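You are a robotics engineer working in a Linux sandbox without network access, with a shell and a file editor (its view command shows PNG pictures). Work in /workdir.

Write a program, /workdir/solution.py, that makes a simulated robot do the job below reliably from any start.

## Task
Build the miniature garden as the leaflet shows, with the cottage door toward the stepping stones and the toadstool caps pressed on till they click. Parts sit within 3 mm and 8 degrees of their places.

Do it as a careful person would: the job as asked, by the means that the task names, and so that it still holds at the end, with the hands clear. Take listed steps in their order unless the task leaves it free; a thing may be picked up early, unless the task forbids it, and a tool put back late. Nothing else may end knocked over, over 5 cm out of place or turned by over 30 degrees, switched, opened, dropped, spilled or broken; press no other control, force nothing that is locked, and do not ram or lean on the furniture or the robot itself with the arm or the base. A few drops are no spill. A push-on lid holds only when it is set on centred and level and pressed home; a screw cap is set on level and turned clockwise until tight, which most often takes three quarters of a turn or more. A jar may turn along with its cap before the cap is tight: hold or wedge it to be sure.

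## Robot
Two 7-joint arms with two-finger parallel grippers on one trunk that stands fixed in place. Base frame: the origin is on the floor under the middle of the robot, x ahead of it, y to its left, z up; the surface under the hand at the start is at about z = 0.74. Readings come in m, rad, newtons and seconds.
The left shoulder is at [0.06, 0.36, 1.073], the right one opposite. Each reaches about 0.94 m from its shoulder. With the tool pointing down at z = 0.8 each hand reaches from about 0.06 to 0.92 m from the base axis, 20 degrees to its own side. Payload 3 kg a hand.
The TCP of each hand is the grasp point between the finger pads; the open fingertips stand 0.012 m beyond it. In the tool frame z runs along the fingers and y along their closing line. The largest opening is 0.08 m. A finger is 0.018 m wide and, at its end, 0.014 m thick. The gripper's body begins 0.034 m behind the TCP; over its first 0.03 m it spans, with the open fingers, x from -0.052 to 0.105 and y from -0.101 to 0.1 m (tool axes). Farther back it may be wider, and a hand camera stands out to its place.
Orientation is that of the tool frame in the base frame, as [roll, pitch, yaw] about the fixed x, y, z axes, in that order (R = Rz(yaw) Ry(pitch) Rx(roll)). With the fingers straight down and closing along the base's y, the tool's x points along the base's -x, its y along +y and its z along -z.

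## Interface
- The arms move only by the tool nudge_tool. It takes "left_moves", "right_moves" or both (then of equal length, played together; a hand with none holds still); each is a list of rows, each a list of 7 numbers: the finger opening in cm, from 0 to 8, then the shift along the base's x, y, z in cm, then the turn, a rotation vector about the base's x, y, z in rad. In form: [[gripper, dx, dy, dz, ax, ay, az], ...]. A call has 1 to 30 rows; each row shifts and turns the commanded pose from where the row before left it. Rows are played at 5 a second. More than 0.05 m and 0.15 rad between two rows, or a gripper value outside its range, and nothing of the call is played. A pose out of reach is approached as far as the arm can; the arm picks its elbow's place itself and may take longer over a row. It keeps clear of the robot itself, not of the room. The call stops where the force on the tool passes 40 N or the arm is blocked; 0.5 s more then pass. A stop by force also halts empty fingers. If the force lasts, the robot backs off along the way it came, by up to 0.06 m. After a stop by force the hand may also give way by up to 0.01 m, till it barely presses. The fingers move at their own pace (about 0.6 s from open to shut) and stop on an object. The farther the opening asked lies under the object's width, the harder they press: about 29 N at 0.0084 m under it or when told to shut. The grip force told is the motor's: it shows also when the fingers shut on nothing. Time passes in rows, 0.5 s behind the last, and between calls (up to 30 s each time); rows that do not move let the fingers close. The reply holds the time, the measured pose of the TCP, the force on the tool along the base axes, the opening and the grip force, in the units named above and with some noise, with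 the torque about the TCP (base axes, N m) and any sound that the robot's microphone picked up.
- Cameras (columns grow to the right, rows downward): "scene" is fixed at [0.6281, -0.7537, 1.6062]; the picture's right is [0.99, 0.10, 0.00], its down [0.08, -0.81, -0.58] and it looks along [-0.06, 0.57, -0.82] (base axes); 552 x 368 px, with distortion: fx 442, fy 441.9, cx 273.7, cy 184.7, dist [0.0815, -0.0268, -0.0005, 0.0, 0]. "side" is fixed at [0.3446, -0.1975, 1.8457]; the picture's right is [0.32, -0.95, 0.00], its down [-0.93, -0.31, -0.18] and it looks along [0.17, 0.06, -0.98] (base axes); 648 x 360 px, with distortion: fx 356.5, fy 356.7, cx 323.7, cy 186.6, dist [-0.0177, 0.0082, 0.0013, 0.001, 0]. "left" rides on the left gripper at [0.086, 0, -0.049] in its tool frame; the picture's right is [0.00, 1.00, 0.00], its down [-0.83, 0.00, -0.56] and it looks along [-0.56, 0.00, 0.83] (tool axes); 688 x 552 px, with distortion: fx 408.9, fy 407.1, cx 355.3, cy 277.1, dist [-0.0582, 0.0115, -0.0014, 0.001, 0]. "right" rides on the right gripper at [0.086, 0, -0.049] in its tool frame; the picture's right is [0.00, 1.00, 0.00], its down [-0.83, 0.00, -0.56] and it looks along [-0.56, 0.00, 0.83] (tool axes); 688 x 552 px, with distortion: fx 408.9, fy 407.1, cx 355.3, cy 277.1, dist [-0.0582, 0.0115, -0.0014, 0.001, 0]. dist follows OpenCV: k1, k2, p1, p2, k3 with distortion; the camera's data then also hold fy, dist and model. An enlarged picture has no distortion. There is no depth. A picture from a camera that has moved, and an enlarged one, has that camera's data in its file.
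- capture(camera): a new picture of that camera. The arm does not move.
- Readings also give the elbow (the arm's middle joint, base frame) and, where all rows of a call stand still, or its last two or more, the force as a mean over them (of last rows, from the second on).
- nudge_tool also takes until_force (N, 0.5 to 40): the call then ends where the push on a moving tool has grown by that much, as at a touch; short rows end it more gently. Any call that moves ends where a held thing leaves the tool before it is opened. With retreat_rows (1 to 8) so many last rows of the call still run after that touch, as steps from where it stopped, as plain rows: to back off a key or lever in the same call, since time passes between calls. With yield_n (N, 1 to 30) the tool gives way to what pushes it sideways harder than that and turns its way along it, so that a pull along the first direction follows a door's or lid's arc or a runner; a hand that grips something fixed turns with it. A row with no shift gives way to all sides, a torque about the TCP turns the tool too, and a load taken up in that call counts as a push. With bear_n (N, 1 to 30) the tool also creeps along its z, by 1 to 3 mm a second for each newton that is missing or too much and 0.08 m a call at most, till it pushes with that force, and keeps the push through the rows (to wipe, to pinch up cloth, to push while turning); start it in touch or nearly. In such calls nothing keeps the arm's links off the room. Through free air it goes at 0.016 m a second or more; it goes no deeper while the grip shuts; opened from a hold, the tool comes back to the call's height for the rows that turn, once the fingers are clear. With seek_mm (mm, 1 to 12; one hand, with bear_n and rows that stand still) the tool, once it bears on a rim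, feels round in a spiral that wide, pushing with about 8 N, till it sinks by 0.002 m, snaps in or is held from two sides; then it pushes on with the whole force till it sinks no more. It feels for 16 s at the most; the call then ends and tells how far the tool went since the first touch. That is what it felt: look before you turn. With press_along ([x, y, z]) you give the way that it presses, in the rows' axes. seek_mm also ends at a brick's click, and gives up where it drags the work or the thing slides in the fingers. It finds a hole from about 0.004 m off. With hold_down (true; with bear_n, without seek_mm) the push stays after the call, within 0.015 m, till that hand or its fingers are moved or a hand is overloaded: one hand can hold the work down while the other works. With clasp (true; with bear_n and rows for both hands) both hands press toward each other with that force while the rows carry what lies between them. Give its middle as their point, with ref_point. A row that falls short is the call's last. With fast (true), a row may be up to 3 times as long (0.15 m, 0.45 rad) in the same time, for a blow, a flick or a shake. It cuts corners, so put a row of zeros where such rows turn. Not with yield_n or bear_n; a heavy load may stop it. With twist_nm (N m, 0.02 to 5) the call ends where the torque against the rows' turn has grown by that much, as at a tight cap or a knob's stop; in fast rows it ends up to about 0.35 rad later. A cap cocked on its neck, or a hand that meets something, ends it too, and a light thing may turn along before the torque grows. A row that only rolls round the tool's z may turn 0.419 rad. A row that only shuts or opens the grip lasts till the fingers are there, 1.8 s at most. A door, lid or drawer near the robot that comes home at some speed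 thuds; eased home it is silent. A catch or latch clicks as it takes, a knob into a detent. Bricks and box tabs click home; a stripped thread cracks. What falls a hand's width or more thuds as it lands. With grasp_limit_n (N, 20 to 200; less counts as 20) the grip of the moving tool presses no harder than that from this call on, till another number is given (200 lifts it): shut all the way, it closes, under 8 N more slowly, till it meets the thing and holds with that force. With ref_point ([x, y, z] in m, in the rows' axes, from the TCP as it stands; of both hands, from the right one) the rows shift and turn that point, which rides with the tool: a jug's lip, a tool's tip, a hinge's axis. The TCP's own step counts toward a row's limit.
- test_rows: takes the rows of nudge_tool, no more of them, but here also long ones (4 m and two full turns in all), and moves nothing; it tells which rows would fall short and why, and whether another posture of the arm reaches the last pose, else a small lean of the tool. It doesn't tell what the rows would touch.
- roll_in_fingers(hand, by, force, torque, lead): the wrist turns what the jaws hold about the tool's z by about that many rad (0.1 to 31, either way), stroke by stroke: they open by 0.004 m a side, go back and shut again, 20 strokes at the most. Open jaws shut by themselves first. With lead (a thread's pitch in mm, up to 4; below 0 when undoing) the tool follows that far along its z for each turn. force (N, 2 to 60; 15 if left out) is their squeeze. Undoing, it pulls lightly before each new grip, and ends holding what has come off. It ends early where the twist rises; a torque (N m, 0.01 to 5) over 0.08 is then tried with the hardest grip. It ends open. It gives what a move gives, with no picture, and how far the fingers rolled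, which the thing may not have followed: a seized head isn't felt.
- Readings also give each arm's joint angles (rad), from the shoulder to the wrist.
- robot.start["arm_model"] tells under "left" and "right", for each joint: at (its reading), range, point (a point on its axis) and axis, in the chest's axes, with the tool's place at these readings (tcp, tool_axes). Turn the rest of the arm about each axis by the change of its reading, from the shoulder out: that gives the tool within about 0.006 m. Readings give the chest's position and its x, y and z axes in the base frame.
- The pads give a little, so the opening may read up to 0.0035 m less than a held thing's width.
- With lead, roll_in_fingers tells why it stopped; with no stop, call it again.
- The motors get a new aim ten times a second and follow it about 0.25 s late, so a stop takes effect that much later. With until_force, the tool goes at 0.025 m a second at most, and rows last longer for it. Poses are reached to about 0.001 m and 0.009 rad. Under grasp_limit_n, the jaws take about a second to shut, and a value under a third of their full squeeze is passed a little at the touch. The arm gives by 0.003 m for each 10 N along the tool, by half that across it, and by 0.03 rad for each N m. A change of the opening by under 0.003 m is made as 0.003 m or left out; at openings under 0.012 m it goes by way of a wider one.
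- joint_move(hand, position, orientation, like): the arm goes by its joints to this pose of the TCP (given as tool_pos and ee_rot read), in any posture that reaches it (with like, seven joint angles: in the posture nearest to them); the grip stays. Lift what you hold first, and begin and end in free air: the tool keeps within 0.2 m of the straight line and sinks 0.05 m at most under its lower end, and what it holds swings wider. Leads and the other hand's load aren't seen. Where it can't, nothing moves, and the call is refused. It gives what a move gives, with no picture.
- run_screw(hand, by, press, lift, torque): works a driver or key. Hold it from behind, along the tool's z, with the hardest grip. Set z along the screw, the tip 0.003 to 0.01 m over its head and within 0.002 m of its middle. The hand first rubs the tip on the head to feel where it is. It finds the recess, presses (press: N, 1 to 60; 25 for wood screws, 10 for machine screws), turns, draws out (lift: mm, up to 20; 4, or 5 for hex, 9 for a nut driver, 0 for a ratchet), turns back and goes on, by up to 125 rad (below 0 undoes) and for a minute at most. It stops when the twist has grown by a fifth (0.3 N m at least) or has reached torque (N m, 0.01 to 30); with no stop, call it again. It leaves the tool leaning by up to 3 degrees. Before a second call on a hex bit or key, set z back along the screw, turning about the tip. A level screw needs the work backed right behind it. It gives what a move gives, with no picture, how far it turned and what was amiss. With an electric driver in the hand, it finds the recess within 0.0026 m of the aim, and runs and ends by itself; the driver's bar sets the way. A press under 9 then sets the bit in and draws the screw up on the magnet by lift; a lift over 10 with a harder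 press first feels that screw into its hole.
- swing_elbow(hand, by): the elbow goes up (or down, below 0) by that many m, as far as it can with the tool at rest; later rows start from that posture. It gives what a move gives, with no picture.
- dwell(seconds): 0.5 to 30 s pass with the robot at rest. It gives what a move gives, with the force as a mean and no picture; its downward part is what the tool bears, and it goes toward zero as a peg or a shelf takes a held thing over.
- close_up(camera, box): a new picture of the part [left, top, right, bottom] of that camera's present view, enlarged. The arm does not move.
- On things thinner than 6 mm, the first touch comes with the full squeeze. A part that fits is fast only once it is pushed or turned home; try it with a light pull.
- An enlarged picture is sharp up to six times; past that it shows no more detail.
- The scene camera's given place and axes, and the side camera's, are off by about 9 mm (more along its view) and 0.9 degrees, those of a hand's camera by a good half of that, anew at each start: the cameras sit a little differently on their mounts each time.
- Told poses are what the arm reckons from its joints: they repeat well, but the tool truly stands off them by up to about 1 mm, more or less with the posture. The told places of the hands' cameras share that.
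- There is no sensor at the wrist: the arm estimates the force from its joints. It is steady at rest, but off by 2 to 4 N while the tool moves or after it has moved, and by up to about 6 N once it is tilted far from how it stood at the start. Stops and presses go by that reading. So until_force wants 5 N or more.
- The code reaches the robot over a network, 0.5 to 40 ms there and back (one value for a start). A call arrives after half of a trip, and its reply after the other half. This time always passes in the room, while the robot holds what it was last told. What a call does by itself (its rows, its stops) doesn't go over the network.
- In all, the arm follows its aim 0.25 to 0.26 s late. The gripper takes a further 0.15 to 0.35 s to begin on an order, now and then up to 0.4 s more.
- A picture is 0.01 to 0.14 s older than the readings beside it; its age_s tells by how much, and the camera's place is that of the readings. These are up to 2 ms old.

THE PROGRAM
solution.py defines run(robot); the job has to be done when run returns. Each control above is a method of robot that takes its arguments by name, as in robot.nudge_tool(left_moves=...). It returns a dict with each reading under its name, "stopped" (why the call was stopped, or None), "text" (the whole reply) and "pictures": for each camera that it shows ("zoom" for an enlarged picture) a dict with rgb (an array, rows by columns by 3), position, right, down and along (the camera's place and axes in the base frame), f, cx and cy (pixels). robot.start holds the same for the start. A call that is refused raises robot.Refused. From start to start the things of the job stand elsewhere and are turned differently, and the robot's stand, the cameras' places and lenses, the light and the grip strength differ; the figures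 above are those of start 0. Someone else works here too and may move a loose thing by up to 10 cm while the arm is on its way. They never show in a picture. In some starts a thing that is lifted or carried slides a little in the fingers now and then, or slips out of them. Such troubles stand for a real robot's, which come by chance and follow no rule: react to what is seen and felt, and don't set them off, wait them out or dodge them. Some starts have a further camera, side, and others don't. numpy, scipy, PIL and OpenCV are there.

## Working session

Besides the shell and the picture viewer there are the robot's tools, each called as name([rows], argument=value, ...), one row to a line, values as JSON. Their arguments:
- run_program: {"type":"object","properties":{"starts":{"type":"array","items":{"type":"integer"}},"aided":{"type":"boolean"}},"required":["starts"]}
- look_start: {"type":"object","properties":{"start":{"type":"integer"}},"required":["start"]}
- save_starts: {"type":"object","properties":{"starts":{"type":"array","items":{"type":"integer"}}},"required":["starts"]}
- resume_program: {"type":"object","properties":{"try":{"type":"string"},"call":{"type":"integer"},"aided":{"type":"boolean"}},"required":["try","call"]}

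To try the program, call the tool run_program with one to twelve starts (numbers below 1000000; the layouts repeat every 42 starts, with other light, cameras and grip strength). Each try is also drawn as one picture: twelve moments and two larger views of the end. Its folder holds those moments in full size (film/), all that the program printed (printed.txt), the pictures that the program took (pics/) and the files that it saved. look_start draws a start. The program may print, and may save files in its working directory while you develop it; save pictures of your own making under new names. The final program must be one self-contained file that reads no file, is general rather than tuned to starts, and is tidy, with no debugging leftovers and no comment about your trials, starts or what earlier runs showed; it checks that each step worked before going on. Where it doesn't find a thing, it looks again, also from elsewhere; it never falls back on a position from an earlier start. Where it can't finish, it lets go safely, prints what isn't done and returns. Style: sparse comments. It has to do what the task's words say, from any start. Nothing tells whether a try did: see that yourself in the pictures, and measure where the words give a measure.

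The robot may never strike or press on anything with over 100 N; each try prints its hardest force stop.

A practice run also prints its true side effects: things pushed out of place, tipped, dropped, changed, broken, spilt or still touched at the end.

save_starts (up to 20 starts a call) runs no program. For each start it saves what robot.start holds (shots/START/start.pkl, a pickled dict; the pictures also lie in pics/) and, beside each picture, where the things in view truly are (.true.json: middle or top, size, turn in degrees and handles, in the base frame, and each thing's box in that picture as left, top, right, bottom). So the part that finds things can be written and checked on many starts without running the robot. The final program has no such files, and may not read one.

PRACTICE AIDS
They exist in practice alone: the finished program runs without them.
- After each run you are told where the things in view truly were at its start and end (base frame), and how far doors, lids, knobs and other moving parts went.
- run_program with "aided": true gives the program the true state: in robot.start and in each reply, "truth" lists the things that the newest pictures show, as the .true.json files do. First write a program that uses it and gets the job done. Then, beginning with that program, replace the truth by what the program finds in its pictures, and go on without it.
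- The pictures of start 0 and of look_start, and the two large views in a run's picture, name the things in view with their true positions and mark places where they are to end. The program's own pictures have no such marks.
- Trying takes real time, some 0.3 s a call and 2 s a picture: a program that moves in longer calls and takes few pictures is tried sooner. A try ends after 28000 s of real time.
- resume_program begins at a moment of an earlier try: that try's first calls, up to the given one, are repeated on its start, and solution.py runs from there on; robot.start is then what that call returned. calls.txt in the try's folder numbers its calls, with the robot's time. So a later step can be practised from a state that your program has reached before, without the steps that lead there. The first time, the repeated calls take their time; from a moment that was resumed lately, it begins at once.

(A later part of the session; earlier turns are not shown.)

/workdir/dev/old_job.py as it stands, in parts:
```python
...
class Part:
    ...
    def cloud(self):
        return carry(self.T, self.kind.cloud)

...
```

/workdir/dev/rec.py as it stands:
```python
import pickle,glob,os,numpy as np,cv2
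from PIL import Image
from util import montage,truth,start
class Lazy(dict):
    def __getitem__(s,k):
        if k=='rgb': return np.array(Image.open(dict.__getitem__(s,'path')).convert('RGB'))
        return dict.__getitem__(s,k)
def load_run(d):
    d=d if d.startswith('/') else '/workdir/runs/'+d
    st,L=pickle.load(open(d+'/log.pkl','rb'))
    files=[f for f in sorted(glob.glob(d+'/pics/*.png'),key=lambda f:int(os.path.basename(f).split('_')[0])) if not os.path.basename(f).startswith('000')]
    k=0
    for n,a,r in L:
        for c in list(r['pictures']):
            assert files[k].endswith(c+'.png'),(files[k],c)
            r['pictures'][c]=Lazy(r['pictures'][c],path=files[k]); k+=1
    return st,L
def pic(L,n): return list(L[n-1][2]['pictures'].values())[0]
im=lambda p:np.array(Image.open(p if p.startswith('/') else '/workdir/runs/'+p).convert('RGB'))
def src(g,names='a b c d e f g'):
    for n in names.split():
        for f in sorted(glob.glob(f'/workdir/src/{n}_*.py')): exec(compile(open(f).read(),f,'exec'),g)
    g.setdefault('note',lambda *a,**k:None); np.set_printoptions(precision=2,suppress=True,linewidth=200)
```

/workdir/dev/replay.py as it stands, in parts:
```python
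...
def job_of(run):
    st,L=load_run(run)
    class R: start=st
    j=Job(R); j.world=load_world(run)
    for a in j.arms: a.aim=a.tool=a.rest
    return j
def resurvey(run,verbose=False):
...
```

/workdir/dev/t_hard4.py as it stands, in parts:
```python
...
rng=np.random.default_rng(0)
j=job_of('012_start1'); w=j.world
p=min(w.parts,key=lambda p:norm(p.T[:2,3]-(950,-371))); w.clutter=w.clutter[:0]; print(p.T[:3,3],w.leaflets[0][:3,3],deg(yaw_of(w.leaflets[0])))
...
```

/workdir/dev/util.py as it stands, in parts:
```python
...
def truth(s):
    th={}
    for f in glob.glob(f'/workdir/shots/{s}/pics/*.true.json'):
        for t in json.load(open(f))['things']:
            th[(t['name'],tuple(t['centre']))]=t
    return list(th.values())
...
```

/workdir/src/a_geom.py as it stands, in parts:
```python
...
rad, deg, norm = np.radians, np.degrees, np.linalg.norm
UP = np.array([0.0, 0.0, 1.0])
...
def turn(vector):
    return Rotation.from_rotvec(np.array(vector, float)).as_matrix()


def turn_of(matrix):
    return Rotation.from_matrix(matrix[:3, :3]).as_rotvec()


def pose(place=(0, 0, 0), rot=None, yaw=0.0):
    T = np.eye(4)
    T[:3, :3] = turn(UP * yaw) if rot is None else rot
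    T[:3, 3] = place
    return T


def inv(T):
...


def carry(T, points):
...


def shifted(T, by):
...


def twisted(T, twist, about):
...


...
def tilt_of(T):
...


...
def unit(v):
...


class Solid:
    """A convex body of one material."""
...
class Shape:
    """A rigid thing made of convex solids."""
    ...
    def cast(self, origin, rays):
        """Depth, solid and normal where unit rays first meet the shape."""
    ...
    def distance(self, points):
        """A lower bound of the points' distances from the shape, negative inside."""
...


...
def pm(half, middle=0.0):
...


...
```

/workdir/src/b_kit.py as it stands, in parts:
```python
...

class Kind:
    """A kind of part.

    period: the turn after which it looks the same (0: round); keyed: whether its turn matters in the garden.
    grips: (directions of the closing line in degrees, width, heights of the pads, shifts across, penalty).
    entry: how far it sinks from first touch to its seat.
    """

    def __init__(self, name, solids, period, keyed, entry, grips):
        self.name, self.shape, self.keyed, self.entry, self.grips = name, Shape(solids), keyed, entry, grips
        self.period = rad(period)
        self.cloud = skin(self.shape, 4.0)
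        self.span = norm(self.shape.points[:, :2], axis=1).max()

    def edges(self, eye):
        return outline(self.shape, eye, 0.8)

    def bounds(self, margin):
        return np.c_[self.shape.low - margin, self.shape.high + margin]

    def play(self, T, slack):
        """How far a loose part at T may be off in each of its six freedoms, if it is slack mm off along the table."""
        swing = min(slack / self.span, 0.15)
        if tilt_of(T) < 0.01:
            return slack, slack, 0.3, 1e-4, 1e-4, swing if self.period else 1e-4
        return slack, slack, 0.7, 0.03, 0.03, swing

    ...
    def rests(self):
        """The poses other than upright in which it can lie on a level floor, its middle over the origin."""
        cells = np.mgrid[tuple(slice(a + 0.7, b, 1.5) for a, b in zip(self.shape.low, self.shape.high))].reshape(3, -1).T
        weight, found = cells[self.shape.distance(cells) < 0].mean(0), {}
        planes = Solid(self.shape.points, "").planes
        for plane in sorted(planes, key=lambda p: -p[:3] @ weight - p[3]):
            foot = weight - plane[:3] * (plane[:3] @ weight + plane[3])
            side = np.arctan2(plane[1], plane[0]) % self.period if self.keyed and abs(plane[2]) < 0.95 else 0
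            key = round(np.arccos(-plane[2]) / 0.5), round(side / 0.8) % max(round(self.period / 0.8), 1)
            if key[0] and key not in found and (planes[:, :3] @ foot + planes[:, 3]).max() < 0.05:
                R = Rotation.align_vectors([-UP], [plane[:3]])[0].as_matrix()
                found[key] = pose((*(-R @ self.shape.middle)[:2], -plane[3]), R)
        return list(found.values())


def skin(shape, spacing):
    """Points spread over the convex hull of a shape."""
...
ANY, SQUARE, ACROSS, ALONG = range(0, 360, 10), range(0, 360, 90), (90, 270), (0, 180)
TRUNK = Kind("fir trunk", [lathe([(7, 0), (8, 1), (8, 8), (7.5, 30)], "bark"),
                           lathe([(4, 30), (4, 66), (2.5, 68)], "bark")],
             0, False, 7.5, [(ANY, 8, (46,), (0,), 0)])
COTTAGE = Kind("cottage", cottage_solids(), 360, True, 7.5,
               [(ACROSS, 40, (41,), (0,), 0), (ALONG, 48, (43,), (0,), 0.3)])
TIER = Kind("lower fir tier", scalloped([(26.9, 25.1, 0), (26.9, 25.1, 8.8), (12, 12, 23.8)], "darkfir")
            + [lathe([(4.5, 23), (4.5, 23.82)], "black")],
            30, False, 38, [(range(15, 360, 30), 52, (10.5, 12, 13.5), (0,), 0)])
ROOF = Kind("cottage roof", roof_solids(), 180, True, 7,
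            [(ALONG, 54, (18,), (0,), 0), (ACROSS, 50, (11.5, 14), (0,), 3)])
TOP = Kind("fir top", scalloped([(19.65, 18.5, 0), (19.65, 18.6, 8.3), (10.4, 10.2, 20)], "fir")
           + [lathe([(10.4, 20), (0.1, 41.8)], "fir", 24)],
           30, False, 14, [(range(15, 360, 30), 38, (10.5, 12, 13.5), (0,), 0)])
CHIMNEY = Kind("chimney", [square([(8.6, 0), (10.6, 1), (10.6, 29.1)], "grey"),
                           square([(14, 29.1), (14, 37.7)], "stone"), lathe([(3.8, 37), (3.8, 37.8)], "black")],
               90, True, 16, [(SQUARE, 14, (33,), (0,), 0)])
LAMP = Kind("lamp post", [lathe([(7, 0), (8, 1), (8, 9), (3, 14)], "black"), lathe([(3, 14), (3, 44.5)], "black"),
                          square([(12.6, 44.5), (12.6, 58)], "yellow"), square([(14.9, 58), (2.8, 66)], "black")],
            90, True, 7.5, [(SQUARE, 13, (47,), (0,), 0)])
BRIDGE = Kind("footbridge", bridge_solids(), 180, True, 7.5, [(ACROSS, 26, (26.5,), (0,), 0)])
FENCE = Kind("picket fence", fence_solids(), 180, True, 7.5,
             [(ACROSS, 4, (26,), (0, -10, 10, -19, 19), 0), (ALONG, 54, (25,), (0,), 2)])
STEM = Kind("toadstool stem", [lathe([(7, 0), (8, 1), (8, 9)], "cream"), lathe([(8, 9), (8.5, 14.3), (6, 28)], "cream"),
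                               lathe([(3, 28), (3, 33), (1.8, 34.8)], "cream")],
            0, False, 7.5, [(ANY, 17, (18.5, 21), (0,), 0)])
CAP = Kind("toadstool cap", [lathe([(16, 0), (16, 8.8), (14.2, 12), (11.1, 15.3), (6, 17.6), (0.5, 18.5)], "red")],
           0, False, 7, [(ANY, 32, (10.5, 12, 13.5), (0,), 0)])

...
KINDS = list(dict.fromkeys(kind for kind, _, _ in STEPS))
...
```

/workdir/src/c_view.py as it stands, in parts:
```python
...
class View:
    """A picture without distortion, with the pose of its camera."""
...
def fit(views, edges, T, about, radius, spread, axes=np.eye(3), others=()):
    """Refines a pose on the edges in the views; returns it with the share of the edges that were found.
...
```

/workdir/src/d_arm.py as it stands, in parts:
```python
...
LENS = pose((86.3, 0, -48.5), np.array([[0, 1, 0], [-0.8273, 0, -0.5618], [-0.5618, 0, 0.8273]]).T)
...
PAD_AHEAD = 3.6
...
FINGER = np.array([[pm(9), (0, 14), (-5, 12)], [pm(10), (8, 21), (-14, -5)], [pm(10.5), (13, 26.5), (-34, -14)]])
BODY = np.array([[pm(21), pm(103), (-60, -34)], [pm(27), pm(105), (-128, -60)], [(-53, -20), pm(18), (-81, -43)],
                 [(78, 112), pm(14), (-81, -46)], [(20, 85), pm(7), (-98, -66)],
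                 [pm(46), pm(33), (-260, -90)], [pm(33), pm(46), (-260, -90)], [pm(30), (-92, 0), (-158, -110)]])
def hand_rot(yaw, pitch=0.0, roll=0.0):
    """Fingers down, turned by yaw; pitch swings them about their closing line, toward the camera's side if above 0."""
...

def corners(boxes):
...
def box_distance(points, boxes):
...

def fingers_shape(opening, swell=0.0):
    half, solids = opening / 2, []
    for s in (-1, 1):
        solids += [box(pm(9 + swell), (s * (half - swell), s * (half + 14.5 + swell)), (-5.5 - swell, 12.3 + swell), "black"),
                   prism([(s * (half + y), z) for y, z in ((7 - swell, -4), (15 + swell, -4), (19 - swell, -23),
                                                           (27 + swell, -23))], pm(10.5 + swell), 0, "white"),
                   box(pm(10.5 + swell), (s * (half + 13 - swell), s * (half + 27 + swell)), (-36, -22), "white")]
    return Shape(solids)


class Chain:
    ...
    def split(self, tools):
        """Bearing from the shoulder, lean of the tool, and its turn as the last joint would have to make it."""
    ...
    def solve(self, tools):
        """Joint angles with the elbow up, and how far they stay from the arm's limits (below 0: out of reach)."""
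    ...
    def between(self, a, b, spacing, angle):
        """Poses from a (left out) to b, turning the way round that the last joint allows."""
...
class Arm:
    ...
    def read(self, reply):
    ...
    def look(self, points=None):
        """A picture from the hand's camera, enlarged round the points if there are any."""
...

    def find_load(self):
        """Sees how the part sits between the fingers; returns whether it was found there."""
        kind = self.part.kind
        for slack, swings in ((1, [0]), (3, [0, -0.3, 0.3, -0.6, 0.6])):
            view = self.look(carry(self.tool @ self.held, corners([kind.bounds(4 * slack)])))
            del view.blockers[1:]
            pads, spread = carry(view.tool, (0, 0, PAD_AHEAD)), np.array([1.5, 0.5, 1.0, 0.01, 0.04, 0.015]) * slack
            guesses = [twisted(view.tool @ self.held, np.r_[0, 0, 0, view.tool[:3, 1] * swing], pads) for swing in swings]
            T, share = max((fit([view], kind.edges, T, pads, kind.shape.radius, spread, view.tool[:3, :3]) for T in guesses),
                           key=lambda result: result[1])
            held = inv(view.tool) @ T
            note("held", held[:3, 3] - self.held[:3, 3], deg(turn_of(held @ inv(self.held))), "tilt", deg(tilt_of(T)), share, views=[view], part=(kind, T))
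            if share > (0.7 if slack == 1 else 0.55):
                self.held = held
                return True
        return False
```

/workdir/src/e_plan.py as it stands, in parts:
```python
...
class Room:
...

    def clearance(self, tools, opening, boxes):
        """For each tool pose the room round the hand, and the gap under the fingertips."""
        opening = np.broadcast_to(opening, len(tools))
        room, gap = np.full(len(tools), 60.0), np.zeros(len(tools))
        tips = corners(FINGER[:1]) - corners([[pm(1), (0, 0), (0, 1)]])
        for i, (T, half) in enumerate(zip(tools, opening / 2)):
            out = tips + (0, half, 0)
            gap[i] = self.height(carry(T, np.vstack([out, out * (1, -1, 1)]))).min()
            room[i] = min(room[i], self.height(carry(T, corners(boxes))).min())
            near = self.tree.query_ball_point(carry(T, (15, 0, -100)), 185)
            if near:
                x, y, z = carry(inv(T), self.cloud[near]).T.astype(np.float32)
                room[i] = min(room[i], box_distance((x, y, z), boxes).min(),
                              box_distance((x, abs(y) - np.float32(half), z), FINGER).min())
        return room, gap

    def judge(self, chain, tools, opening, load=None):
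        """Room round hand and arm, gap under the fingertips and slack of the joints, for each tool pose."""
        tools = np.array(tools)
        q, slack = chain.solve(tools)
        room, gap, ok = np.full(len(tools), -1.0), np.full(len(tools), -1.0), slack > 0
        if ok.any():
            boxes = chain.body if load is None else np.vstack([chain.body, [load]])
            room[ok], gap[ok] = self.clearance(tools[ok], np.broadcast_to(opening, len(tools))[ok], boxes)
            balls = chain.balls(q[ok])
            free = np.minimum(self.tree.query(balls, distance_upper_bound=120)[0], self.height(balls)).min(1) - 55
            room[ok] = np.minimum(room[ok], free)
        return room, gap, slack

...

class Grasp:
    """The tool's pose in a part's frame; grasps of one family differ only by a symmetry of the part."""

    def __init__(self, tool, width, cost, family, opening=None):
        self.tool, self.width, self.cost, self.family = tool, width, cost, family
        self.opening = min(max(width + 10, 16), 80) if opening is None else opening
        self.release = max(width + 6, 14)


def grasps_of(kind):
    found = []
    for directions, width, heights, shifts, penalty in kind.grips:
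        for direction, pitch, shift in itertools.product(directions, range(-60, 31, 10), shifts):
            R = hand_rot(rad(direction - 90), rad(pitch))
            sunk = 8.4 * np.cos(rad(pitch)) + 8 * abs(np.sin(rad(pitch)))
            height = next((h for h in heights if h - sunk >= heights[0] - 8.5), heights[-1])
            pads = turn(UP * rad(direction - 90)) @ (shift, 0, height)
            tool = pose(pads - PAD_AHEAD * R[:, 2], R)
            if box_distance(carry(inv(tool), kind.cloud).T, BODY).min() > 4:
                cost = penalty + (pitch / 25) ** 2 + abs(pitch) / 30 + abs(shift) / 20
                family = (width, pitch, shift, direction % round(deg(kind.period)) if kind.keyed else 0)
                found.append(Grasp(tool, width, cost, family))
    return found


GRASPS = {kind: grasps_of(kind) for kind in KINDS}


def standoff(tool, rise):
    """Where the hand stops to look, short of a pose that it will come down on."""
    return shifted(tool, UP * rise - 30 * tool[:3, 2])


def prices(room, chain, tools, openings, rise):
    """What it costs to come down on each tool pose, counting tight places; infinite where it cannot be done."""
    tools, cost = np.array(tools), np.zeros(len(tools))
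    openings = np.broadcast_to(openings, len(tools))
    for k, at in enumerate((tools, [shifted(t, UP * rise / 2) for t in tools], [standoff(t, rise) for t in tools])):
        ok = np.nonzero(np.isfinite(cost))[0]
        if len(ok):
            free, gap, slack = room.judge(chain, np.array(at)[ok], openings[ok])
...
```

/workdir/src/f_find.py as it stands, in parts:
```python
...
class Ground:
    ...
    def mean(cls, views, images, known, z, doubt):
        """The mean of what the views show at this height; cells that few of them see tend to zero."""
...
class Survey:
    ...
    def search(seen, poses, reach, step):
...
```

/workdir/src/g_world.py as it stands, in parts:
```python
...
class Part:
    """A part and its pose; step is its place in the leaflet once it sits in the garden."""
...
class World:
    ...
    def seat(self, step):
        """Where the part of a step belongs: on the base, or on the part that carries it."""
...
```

```bash
cd /workdir; cp -r src /tmp/src_012; python3 - <<'E'
def sub(p,a,b,n=1):
    s=open(p).read(); assert s.count(a)>=1,(p,a); open(p,'w').write(s.replace(a,b))
def cut(p,a,b,new):
    s=open(p).read(); i=s.index(a); j=s.index(b,i) if b else len(s); open(p,'w').write(s[:i]+new+s[j:])
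p='src/b_kit.py'
cut(p,'class Kind:','    def edges(self, eye):','''class Kind:
    """A kind of part.

    period: the turn after which it looks the same (0: round); keyed: whether its turn matters in the garden.
    entry: how far it sinks from first touch to its seat.
    grips: (directions of the closing line in degrees, width, height of the pads, least height of the fingertips,
    shifts across, penalty).
    """

    def __init__(self, name, solids, period, keyed, entry, grips):
        self.name, self.shape, self.keyed, self.entry, self.grips = name, Shape(solids), keyed, entry, grips
        self.period = rad(period)
        self.cloud = skin(self.shape, 4.0)
        self.span = norm(self.shape.points[:, :2], axis=1).max()
        cells = np.mgrid[tuple(slice(a + 0.7, b, 1.5) for a, b in zip(self.shape.low, self.shape.high))].reshape(3, -1).T
        self.weight = cells[self.shape.distance(cells) < 0].mean(0)
        self.tipping = np.arctan2(self.shape.points[self.shape.points[:, 2] < 0.1, 1].max(), self.weight[2])

''')
cut(p,'        cells = np.mgrid[tuple(slice(a + 0.7, b, 1.5) for a, b in zip(self.shape.low, self.shape.high))].reshape(3, -1).T\n        weight, found','            side = np.arctan2','''        planes, found = Solid(self.shape.points, "").planes, {}
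        for plane in sorted(planes, key=lambda p: -p[:3] @ self.weight - p[3]):
            foot = self.weight - plane[:3] * (plane[:3] @ self.weight + plane[3])
''')
sub(p,"[(ANY, 8, (46,), (0,), 0)]","[(ANY, 8, 46, 30, (0,), 0)]")
sub(p,"[(ACROSS, 40, (41,), (0,), 0), (ALONG, 48, (43,), (0,), 0.3)]","[(ACROSS, 40, 41, 9, (0,), 0), (ALONG, 48, 43, 9, (0,), 0.3)]")
sub(p,"52, (10.5, 12, 13.5), (0,), 0)","52, 10.5, 2, (0,), 0)")
sub(p,"[(ALONG, 54, (18,), (0,), 0), (ACROSS, 50, (11.5, 14), (0,), 3)]","[(ALONG, 54, 18, 3, (0,), 0), (ACROSS, 50, 11.5, 3, (0,), 3)]")
sub(p,"38, (10.5, 12, 13.5), (0,), 0)","38, 10.5, 2, (0,), 0)")
sub(p,"(SQUARE, 14, (33,), (0,), 0)","(SQUARE, 14, 33, 20, (0,), 0)")
sub(p,"(SQUARE, 13, (47,), (0,), 0)","(SQUARE, 13, 47, 30, (0,), 0)")
sub(p,"[(ACROSS, 26, (26.5,), (0,), 0)]","[(ACROSS, 26, 26.5, 9, (0,), 0), (ALONG, 66, 9, 0, (0,), 10)]")
sub(p,"[(ACROSS, 4, (26,), (0, -10, 10, -19, 19), 0), (ALONG, 54, (25,), (0,), 2)]","[(ACROSS, 4, 26, 9, (0, -10, 10, -19, 19), 0), (ALONG, 56, 8, -0.5, (0,), 10)]")
sub(p,"(ANY, 17, (18.5, 21), (0,), 0)","(ANY, 17, 18.5, 9.5, (0,), 0)")
sub(p,"(ANY, 32, (10.5, 12, 13.5), (0,), 0)","(ANY, 32, 10.5, 2, (0,), 0)")

p='src/e_plan.py'
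cut(p,'    def clearance(self','    def judge(','''    def gap(self, tools, opening):
        """For each tool pose the gap under the fingertips."""
        return self.height(fingertips(tools, opening)).min(1)

    def clearance(self, tool, opening, boxes):
        room = min(60, self.height(carry(tool, corners(boxes))).min())
        near = self.tree.query_ball_point(carry(tool, (15, 0, -100)), 185)
        return min(room, hand_distance(carry(inv(tool), self.cloud[near]), opening, boxes)) if near else room

''')
cut(p,'        tools = np.array(tools)\n        q, slack','            balls = chain','''        tools, opening = np.array(tools), np.broadcast_to(opening, len(tools))
        q, slack = chain.solve(tools)
        room, gap, ok = np.full(len(tools), -1.0), self.gap(tools, opening), slack > 0
        if ok.any():
            boxes = chain.body if load is None else np.vstack([chain.body, [load]])
            room[ok] = [self.clearance(tool, width, boxes) for tool, width in zip(tools[ok], opening[ok])]
''')
cut(p,'class Grasp:',None,'''class Grasp:
    """The tool's pose in a part's frame; grasps of one family differ only by a symmetry of the part.

    A grasp without a family is a pinch: it may turn and push the part, and has a way in of its own, given as
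    offsets from the tool's pose, from the inside out.
    """

    def __init__(self, tool, width, cost, family, opening=None):
        self.tool, self.width, self.cost, self.family, self.way = tool, width, cost, family, None
        self.opening = min(max(width + 10, 16), 80) if opening is None else opening
        self.release = max(width + 6, 14) if opening is None else 80


def sunk(pitch):
    """How far the fingertips reach below the middle of the pads."""
    return 8.4 * abs(np.cos(pitch)) + 8 * abs(np.sin(pitch))


def grasps_of(room, part):
    """The grasps with the pads flat on the part that keep the fingertips off what it stands or lies on."""
    found, lies = [], tilt_of(part.T) > 0.3
    for directions, width, height, lowest, shifts, penalty in part.kind.grips:
        level = [d for d in directions if abs(part.T[2, :2] @ (np.cos(rad(d)), np.sin(rad(d)))) < 0.15]
        for direction, pitch, shift in itertools.product(level, range(-180, 180, 5 if lies else 10), shifts):
            R = hand_rot(rad(direction - 90), rad(pitch))
            slant = deg(np.arccos(np.clip(-part.T[2, :3] @ R[:, 2], -1, 1)))
            if slant < 65:
                pads = turn(UP * rad(direction - 90)) @ (shift, 0, max(height, lowest + sunk(rad(pitch))))
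                cost = penalty + (slant / 25) ** 2 + slant / 30 + abs(shift) / 20 + 10 * abs(part.T[2, :3] @ R[:, 1])
                family = (width, pitch, shift, direction % round(deg(part.kind.period)) if part.kind.keyed else 0)
                grasp = Grasp(pose(pads - PAD_AHEAD * R[:, 2], R), width, cost, family)
                lift = max(0, 1.7 - room.gap([part.T @ grasp.tool], grasp.opening)[0])
                grasp.tool = shifted(grasp.tool, lift * part.T[2, :3])
                if lift < 9 and box_distance(carry(inv(grasp.tool), part.kind.cloud).T, BODY).min() > 4:
                    found.append(grasp)
    return found


def pinches_of(room, chain, part, rng):
    """Level grasps from any side, off the middle too, for a part that stands where no proper grasp fits."""
    kind, count = part.kind, 12000
    points = carry(part.T, kind.cloud)
    floor, top = points[:, 2].min(), points[:, 2].max()
    yaw, pitch, shift, aside, height = rng.uniform((-np.pi, -0.8, -5, -1, -0.5), (np.pi, 1.15, 5, 1, 1), (count, 5)).T
    lowest = floor + sunk(pitch) + 2
    pads = carry(part.T, kind.shape.middle + rng.uniform(-0.35, 0.35, (count, 3)) * (kind.shape.high - kind.shape.low))
    pads += np.c_[np.cos(yaw), np.sin(yaw), 0 * yaw] * shift[:, None]
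    pads[:, 2] = np.maximum(lowest, lowest + (top - 2 - lowest) * height)
    tools = np.array([pose(p, hand_rot(a, b)) @ pose(-PAD_AHEAD * UP) for p, a, b in zip(pads, yaw, pitch)])
    face = np.array(list(itertools.product(np.linspace(-7.5, 7.5, 6), [0], PAD_AHEAD + np.linspace(-7.5, 7.5, 6))))
    for k in np.nonzero(chain.solve(tools)[1] > 0)[0]:
        tool, sides, normals = inv(part.T) @ tools[k], [], []
        for sign in (-1, 1):
            eye = carry(tool, (0, 1e4 * sign, 0))
            depth, _, normal = kind.shape.cast(eye, unit(carry(tool, face) - eye))
            sides.append(sign * (1e4 - depth.min()))
            normals.append(part.T[:3, :3] @ normal[depth.argmin()])
        width = sides[1] - sides[0]
        if 3 < width < 70 and normals[0] @ normals[1] < -0.75 and max(normals[0][2], normals[1][2]) < 0.25:
            push = aside[k] * (70 - width) / 2 * (height[k] < 0)
            tool = tool @ pose((0, np.mean(sides) + push, 0))
            local, opening = carry(inv(tool), kind.cloud), width + 10 + 2 * abs(push)
            if hand_distance(local, opening, chain.body) > 3:
                lever = norm(carry(inv(tool), kind.weight)[[0, 2]] - (0, PAD_AHEAD))
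                cost = abs(push) / 8 + 3 * np.arccos(min(normals[1] @ tools[k, :3, 1], 1)) + lever / 10 + 20 / np.isfinite(depth).sum()
                yield Grasp(tool, width, cost, None, opening)


def standoff(tool, rise):
    """Where the hand stops to look, short of a pose that it will come down on."""
    return shifted(tool, UP * rise - 30 * tool[:3, 2])


def tightness(free, gap, slack):
    return np.where((free > 2) & (gap > 1), np.maximum(0, 10 - free) / 4 + np.maximum(0, 0.25 - slack) * 2, np.inf)


def prices(room, chain, tools, openings, rise):
    """What it costs to come down on each tool pose, counting tight places; infinite where it cannot be done."""
    tools, cost = np.array(tools), np.zeros(len(tools))
    openings = np.broadcast_to(openings, len(tools))
    for weight, at in ((2, tools), (1, [shifted(t, UP * rise / 2) for t in tools]), (1, [standoff(t, rise) for t in tools])):
        ok = np.nonzero(np.isfinite(cost))[0]
        if len(ok):
            cost[ok] += weight * tightness(*room.judge(chain, np.array(at)[ok], openings[ok]))
    return cost


def way_price(room, chain, part, grasp, way):
    """What it costs to come to a grasp along the way."""
    stops = [shifted(part.T @ grasp.tool, offset) for offset in [0, *way]]
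    poses = [stops[0], *(T for a, b in zip(stops, stops[1:]) for T in chain.between(a, b, 10, 1))]
    if min(hand_distance(carry(inv(T) @ part.T, part.kind.cloud), grasp.opening, chain.body) for T in poses) < 2:
        return np.inf
    return 4 * tightness(*room.judge(chain, poses, grasp.opening)).max()


def ways_in(tool):
    back, side = -tool[:3, 2], tool[:3, 1]
    for last, first in itertools.product((back * 45, UP * 35, back * 25, UP * 16), (back, UP, side, -side)):
        yield [last / 2, last, last + 100 * first]


def resting(kind, tool, opening, attitude):
    """The pose nearest to the attitude in which a hand can leave a part on the floor z = 0, and how far it leans."""
    for lean in rad(sorted(range(-120, 121, 4), key=abs)):
        T = pose(rot=attitude @ turn(tool[:3, 1] * lean))
        T[2, 3] = -carry(T, kind.shape.points)[:, 2].min()
        drop = max(0, 1.5 - fingertips([T @ tool], opening)[..., 2].min(), 5 - carry(T @ tool, corners(BODY))[:, 2].min())
        if drop < 3:
            return shifted(T, UP * drop), abs(lean)
    return T, np.inf
''')
p='src/d_arm.py'
sub(p,'def fingers_shape(','''def hand_distance(points, opening, boxes):
    """The least distance of points in the tool's frame from the fingers and the boxes."""
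    x, y, z = points.T.astype(np.float32)
    return min(box_distance((x, y, z), boxes).min(), box_distance((x, abs(y) - np.float32(opening / 2), z), FINGER).min())


def fingertips(tools, opening):
    """The corners of both fingertips, for each tool pose."""
    tools = np.array(tools)
    tips = corners([[pm(8), (0, 14), (-5, 12)]]) + np.multiply.outer(np.broadcast_to(opening, len(tools)), [[0, 0.5, 0]])
    return np.hstack([tips, tips * (1, -1, 1)]) @ tools[:, :3, :3].transpose(0, 2, 1) + tools[:, None, :3, 3]


def fingers_shape(''')
cut(p,'    def find_load(self):',None,'''    def find_load(self):
        """Sees how the part sits between the fingers, where it may have slid and swung; returns whether it was found."""
        kind, now = self.part.kind, self.tool @ self.held
        around = carry(now, corners([kind.bounds(4)]))
        view = self.look(around)
        share, held = self.fit_load(view, [(0, 0)], 1)
        if share < 0.86:
            view = self.look(np.vstack([carry(now, corners([kind.bounds(12)])), around - UP * 28]))
            guesses = itertools.product((0, 7, 14, 21), (0, -0.2, 0.2, -0.45, 0.45))
            near, far = self.fit_load(view, [(0, 0)], 1), self.fit_load(view, guesses, 2)
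            share, held = far if far[0] > near[0] + 0.03 else near
        T = view.tool @ held
        note("held", held[:3, 3] - self.held[:3, 3], deg(turn_of(held @ inv(self.held))), "tilt", deg(tilt_of(T)), share, views=[view], part=(kind, T))
        if share > 0.62:
            self.held = held
        return share > 0.62

    def fit_load(self, view, guesses, slack):
        """The best fit, as share and pose in the tool's frame, from guesses of how far the part slid and swung."""
        kind, pads, results = self.part.kind, carry(view.tool, (0, 0, PAD_AHEAD)), []
        spread = np.array([1.5 * slack, 0.5, slack, 0.01, 0.04 * slack, 0.015])
        del view.blockers[1:]
        for slide, swing in guesses:
            T = twisted(shifted(view.tool @ self.held, -UP * slide), np.r_[0, 0, 0, view.tool[:3, 1] * swing], pads)
            T, share = fit([view], kind.edges, T, pads, kind.shape.radius, spread, view.tool[:3, :3])
            results.append((share, inv(view.tool) @ T))
        return max(results, key=lambda result: result[0])
''')
E
cd dev; cat > t_load.py <<'E'
from replay import *
def note(*w,**k): pass
K={k.name:k for k in KINDS}
for run,side,n0,ns,kind in (('012_start1','left',None,(63,64),COTTAGE),('012_start12','left',None,(45,46),TRUNK)):
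    j=resurvey(run) if 0 else job_of(run); st,L=load_run(run)
    import re
    N=open(f'/workdir/runs/{run}/notes.txt').read()
    side=re.findall(r"chosen \S+ \('(\w+)'",N[:N.index(f'\n{ns[0]} held')])[-1]
    v=[np.fromstring(x,sep=' ') for x in re.findall(r'\[([^\]]*)\]',re.search(f'calibrated {side}.*',N).group())]
    arm=j.arms[side=='left']; arm.mount=pose(v[1],turn(v[2]/1000)); 
    t=[t for t in truth(int(run.split('start')[1])) if t['name']==kind.name][0]
    T=pose((*np.array(t['centre'][:2])*1000,740),yaw=rad(t['yaw'])); arm.read(L[ns[0]-3][2]); arm.held=inv(arm.tool)@T; arm.part=Part(kind,T); arm.read(L[ns[0]-2][2])
    view=View(pic(L,ns[1]),arm.mount); view.tool=view.told@inv(LENS); view.blockers=[(fingers_shape(arm.opening,1.),view.tool)]
    t0=time.time()
    for g in itertools.product((0,7,14,21),(0,-.2,.2,-.45,.45)):
        sh,h=arm.fit_load(view,[g],2); print(g,round(sh,2),(h[:3,3]-arm.held[:3,3]).round(),deg(turn_of(h@inv(arm.held))[1]).round(),end=' | ')
    print('\n',time.time()-t0)
E
python3 t_load.py
```

```text
(0, 0) 0.55 [ 2. -0.  0.] 1.0 | (0, -0.2) 0.5 [-3. -0.  2.] -8.0 | (0, 0.2) 0.54 [16. -0. -2.] 22.0 | (0, -0.45) 0.62 [-31.  -0. -12.] -36.0 | (0, 0.45) 0.5 [15.  0. -3.] 20.0 | (7, 0) 0.57 [ 2. -0.  9.] 2.0 | (7, -0.2) 0.57 [ 2. -0.  9.] 2.0 | (7, 0.2) 0.58 [ 2. -0.  9.] 2.0 | (7, -0.45) 0.49 [-6. -0.  9.] -14.0 | (7, 0.45) 0.53 [10. -0.  5.] 20.0 | (14, 0) 0.96 [ 1. -0. 21.] -0.0 | (14, -0.2) 0.96 [ 1. -0. 21.] -0.0 | (14, 0.2) 0.96 [ 1. -0. 21.] -0.0 | (14, -0.45) 0.49 [-8. -0. 12.] -13.0 | (14, 0.45) 0.57 [11. -0. 16.] 15.0 | (21, 0) 0.96 [ 1. -0. 21.] -0.0 | (21, -0.2) 0.96 [ 1. -0. 21.] -0.0 | (21, 0.2) 0.96 [ 1. -0. 21.] -0.0 | (21, -0.45) 0.44 [-15.   0.  13.] -21.0 | (21, 0.45) 0.61 [ 9.  0. 18.] 12.0 | 
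 5.547147750854492
(0, 0) 0.58 [8. 0. 3.] 4.0 | (0, -0.2) 0.58 [-14.  -0.  -1.] -15.0 | (0, 0.2) 0.61 [8. 0. 3.] 7.0 | (0, -0.45) 0.55 [-17.  -0.   1.] -23.0 | (0, 0.45) 0.57 [15.  1. -6.] 21.0 | (7, 0) 0.75 [ 1. -1. 12.] -2.0 | (7, -0.2) 0.72 [-3. -1. 10.] -9.0 | (7, 0.2) 0.76 [ 3. -0. 11.] 4.0 | (7, -0.45) 0.57 [-22.   0.   7.] -24.0 | (7, 0.45) 0.6 [16.  1.  0.] 19.0 | (14, 0) 0.89 [ 3. -0. 17.] -0.0 | (14, -0.2) 0.76 [-1. -1. 17.] -8.0 | (14, 0.2) 0.88 [ 3. -0. 17.] 0.0 | (14, -0.45) 0.58 [-24.   0.  15.] -25.0 | (14, 0.45) 0.61 [32. -0. -0.] 29.0 | (21, 0) 0.87 [ 3. -0. 17.] 0.0 | (21, -0.2) 0.83 [ 1. -0. 18.] -2.0 | (21, 0.2) 0.88 [ 3. -0. 17.] 1.0 | (21, -0.45) 0.62 [-13.   0.  22.] -20.0 | (21, 0.45) 0.62 [25.  0.  7.] 27.0 | 
 2.493410110473633
```

```bash
cd /workdir/dev; python3 -c "
from replay import *
st,L=load_run('012_start1')
for n in range(58,76):
    name,a,r=L[n-1]
    t=[x for x in r.get('truth',[]) if x['name']=='cottage']
    print(n,name,r.get('left_tool_pos',''),r.get('left_opening',''),r.get('left_grip_force',''),[(x['centre'],x['tilt'],x['foot_top_z']) for x in t] if name!='nudge_tool' else '')
"
```

```text
58 close_up    [([0.542, 0.046, 0.766], 0, [0.74, 0.792])]
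59 nudge_tool [0.5406, 0.0465, 0.8108] 0.0499 0.0 
60 nudge_tool [0.5407, 0.0464, 0.7828] 0.0499 0.1 
61 nudge_tool [0.5407, 0.0465, 0.7826] 0.0397 30.6 
62 nudge_tool [0.5407, 0.0468, 0.8546] 0.039 30.8 
63 close_up    [([0.541, 0.046, 0.819], 0, [0.793, 0.845])]
64 close_up    [([0.541, 0.046, 0.819], 0, [0.793, 0.845])]
65 nudge_tool [0.526, -0.0837, 0.831] 0.039 31.3 
66 capture    [([0.5, -0.08, 0.806], 46, [0.771, 0.842])]
67 close_up    [([0.5, -0.08, 0.806], 46, [0.771, 0.842])]
68 close_up    [([0.5, -0.08, 0.807], 46, [0.771, 0.842])]
69 nudge_tool [0.5043, -0.0814, 0.8137] 0.039 30.8 
70 nudge_tool [0.5036, -0.0821, 0.8129] 0.039 31.0 
71 nudge_tool [0.5246, -0.0833, 0.8314] 0.039 31.3 
72 capture    [([0.498, -0.08, 0.81], 53, [0.775, 0.845])]
73 close_up    [([0.498, -0.079, 0.811], 53, [0.776, 0.846])]
74 close_up    [([0.498, -0.079, 0.811], 53, [0.776, 0.846])]
75 close_up    [([0.498, -0.079, 0.811], 53, [0.776, 0.846])]
```

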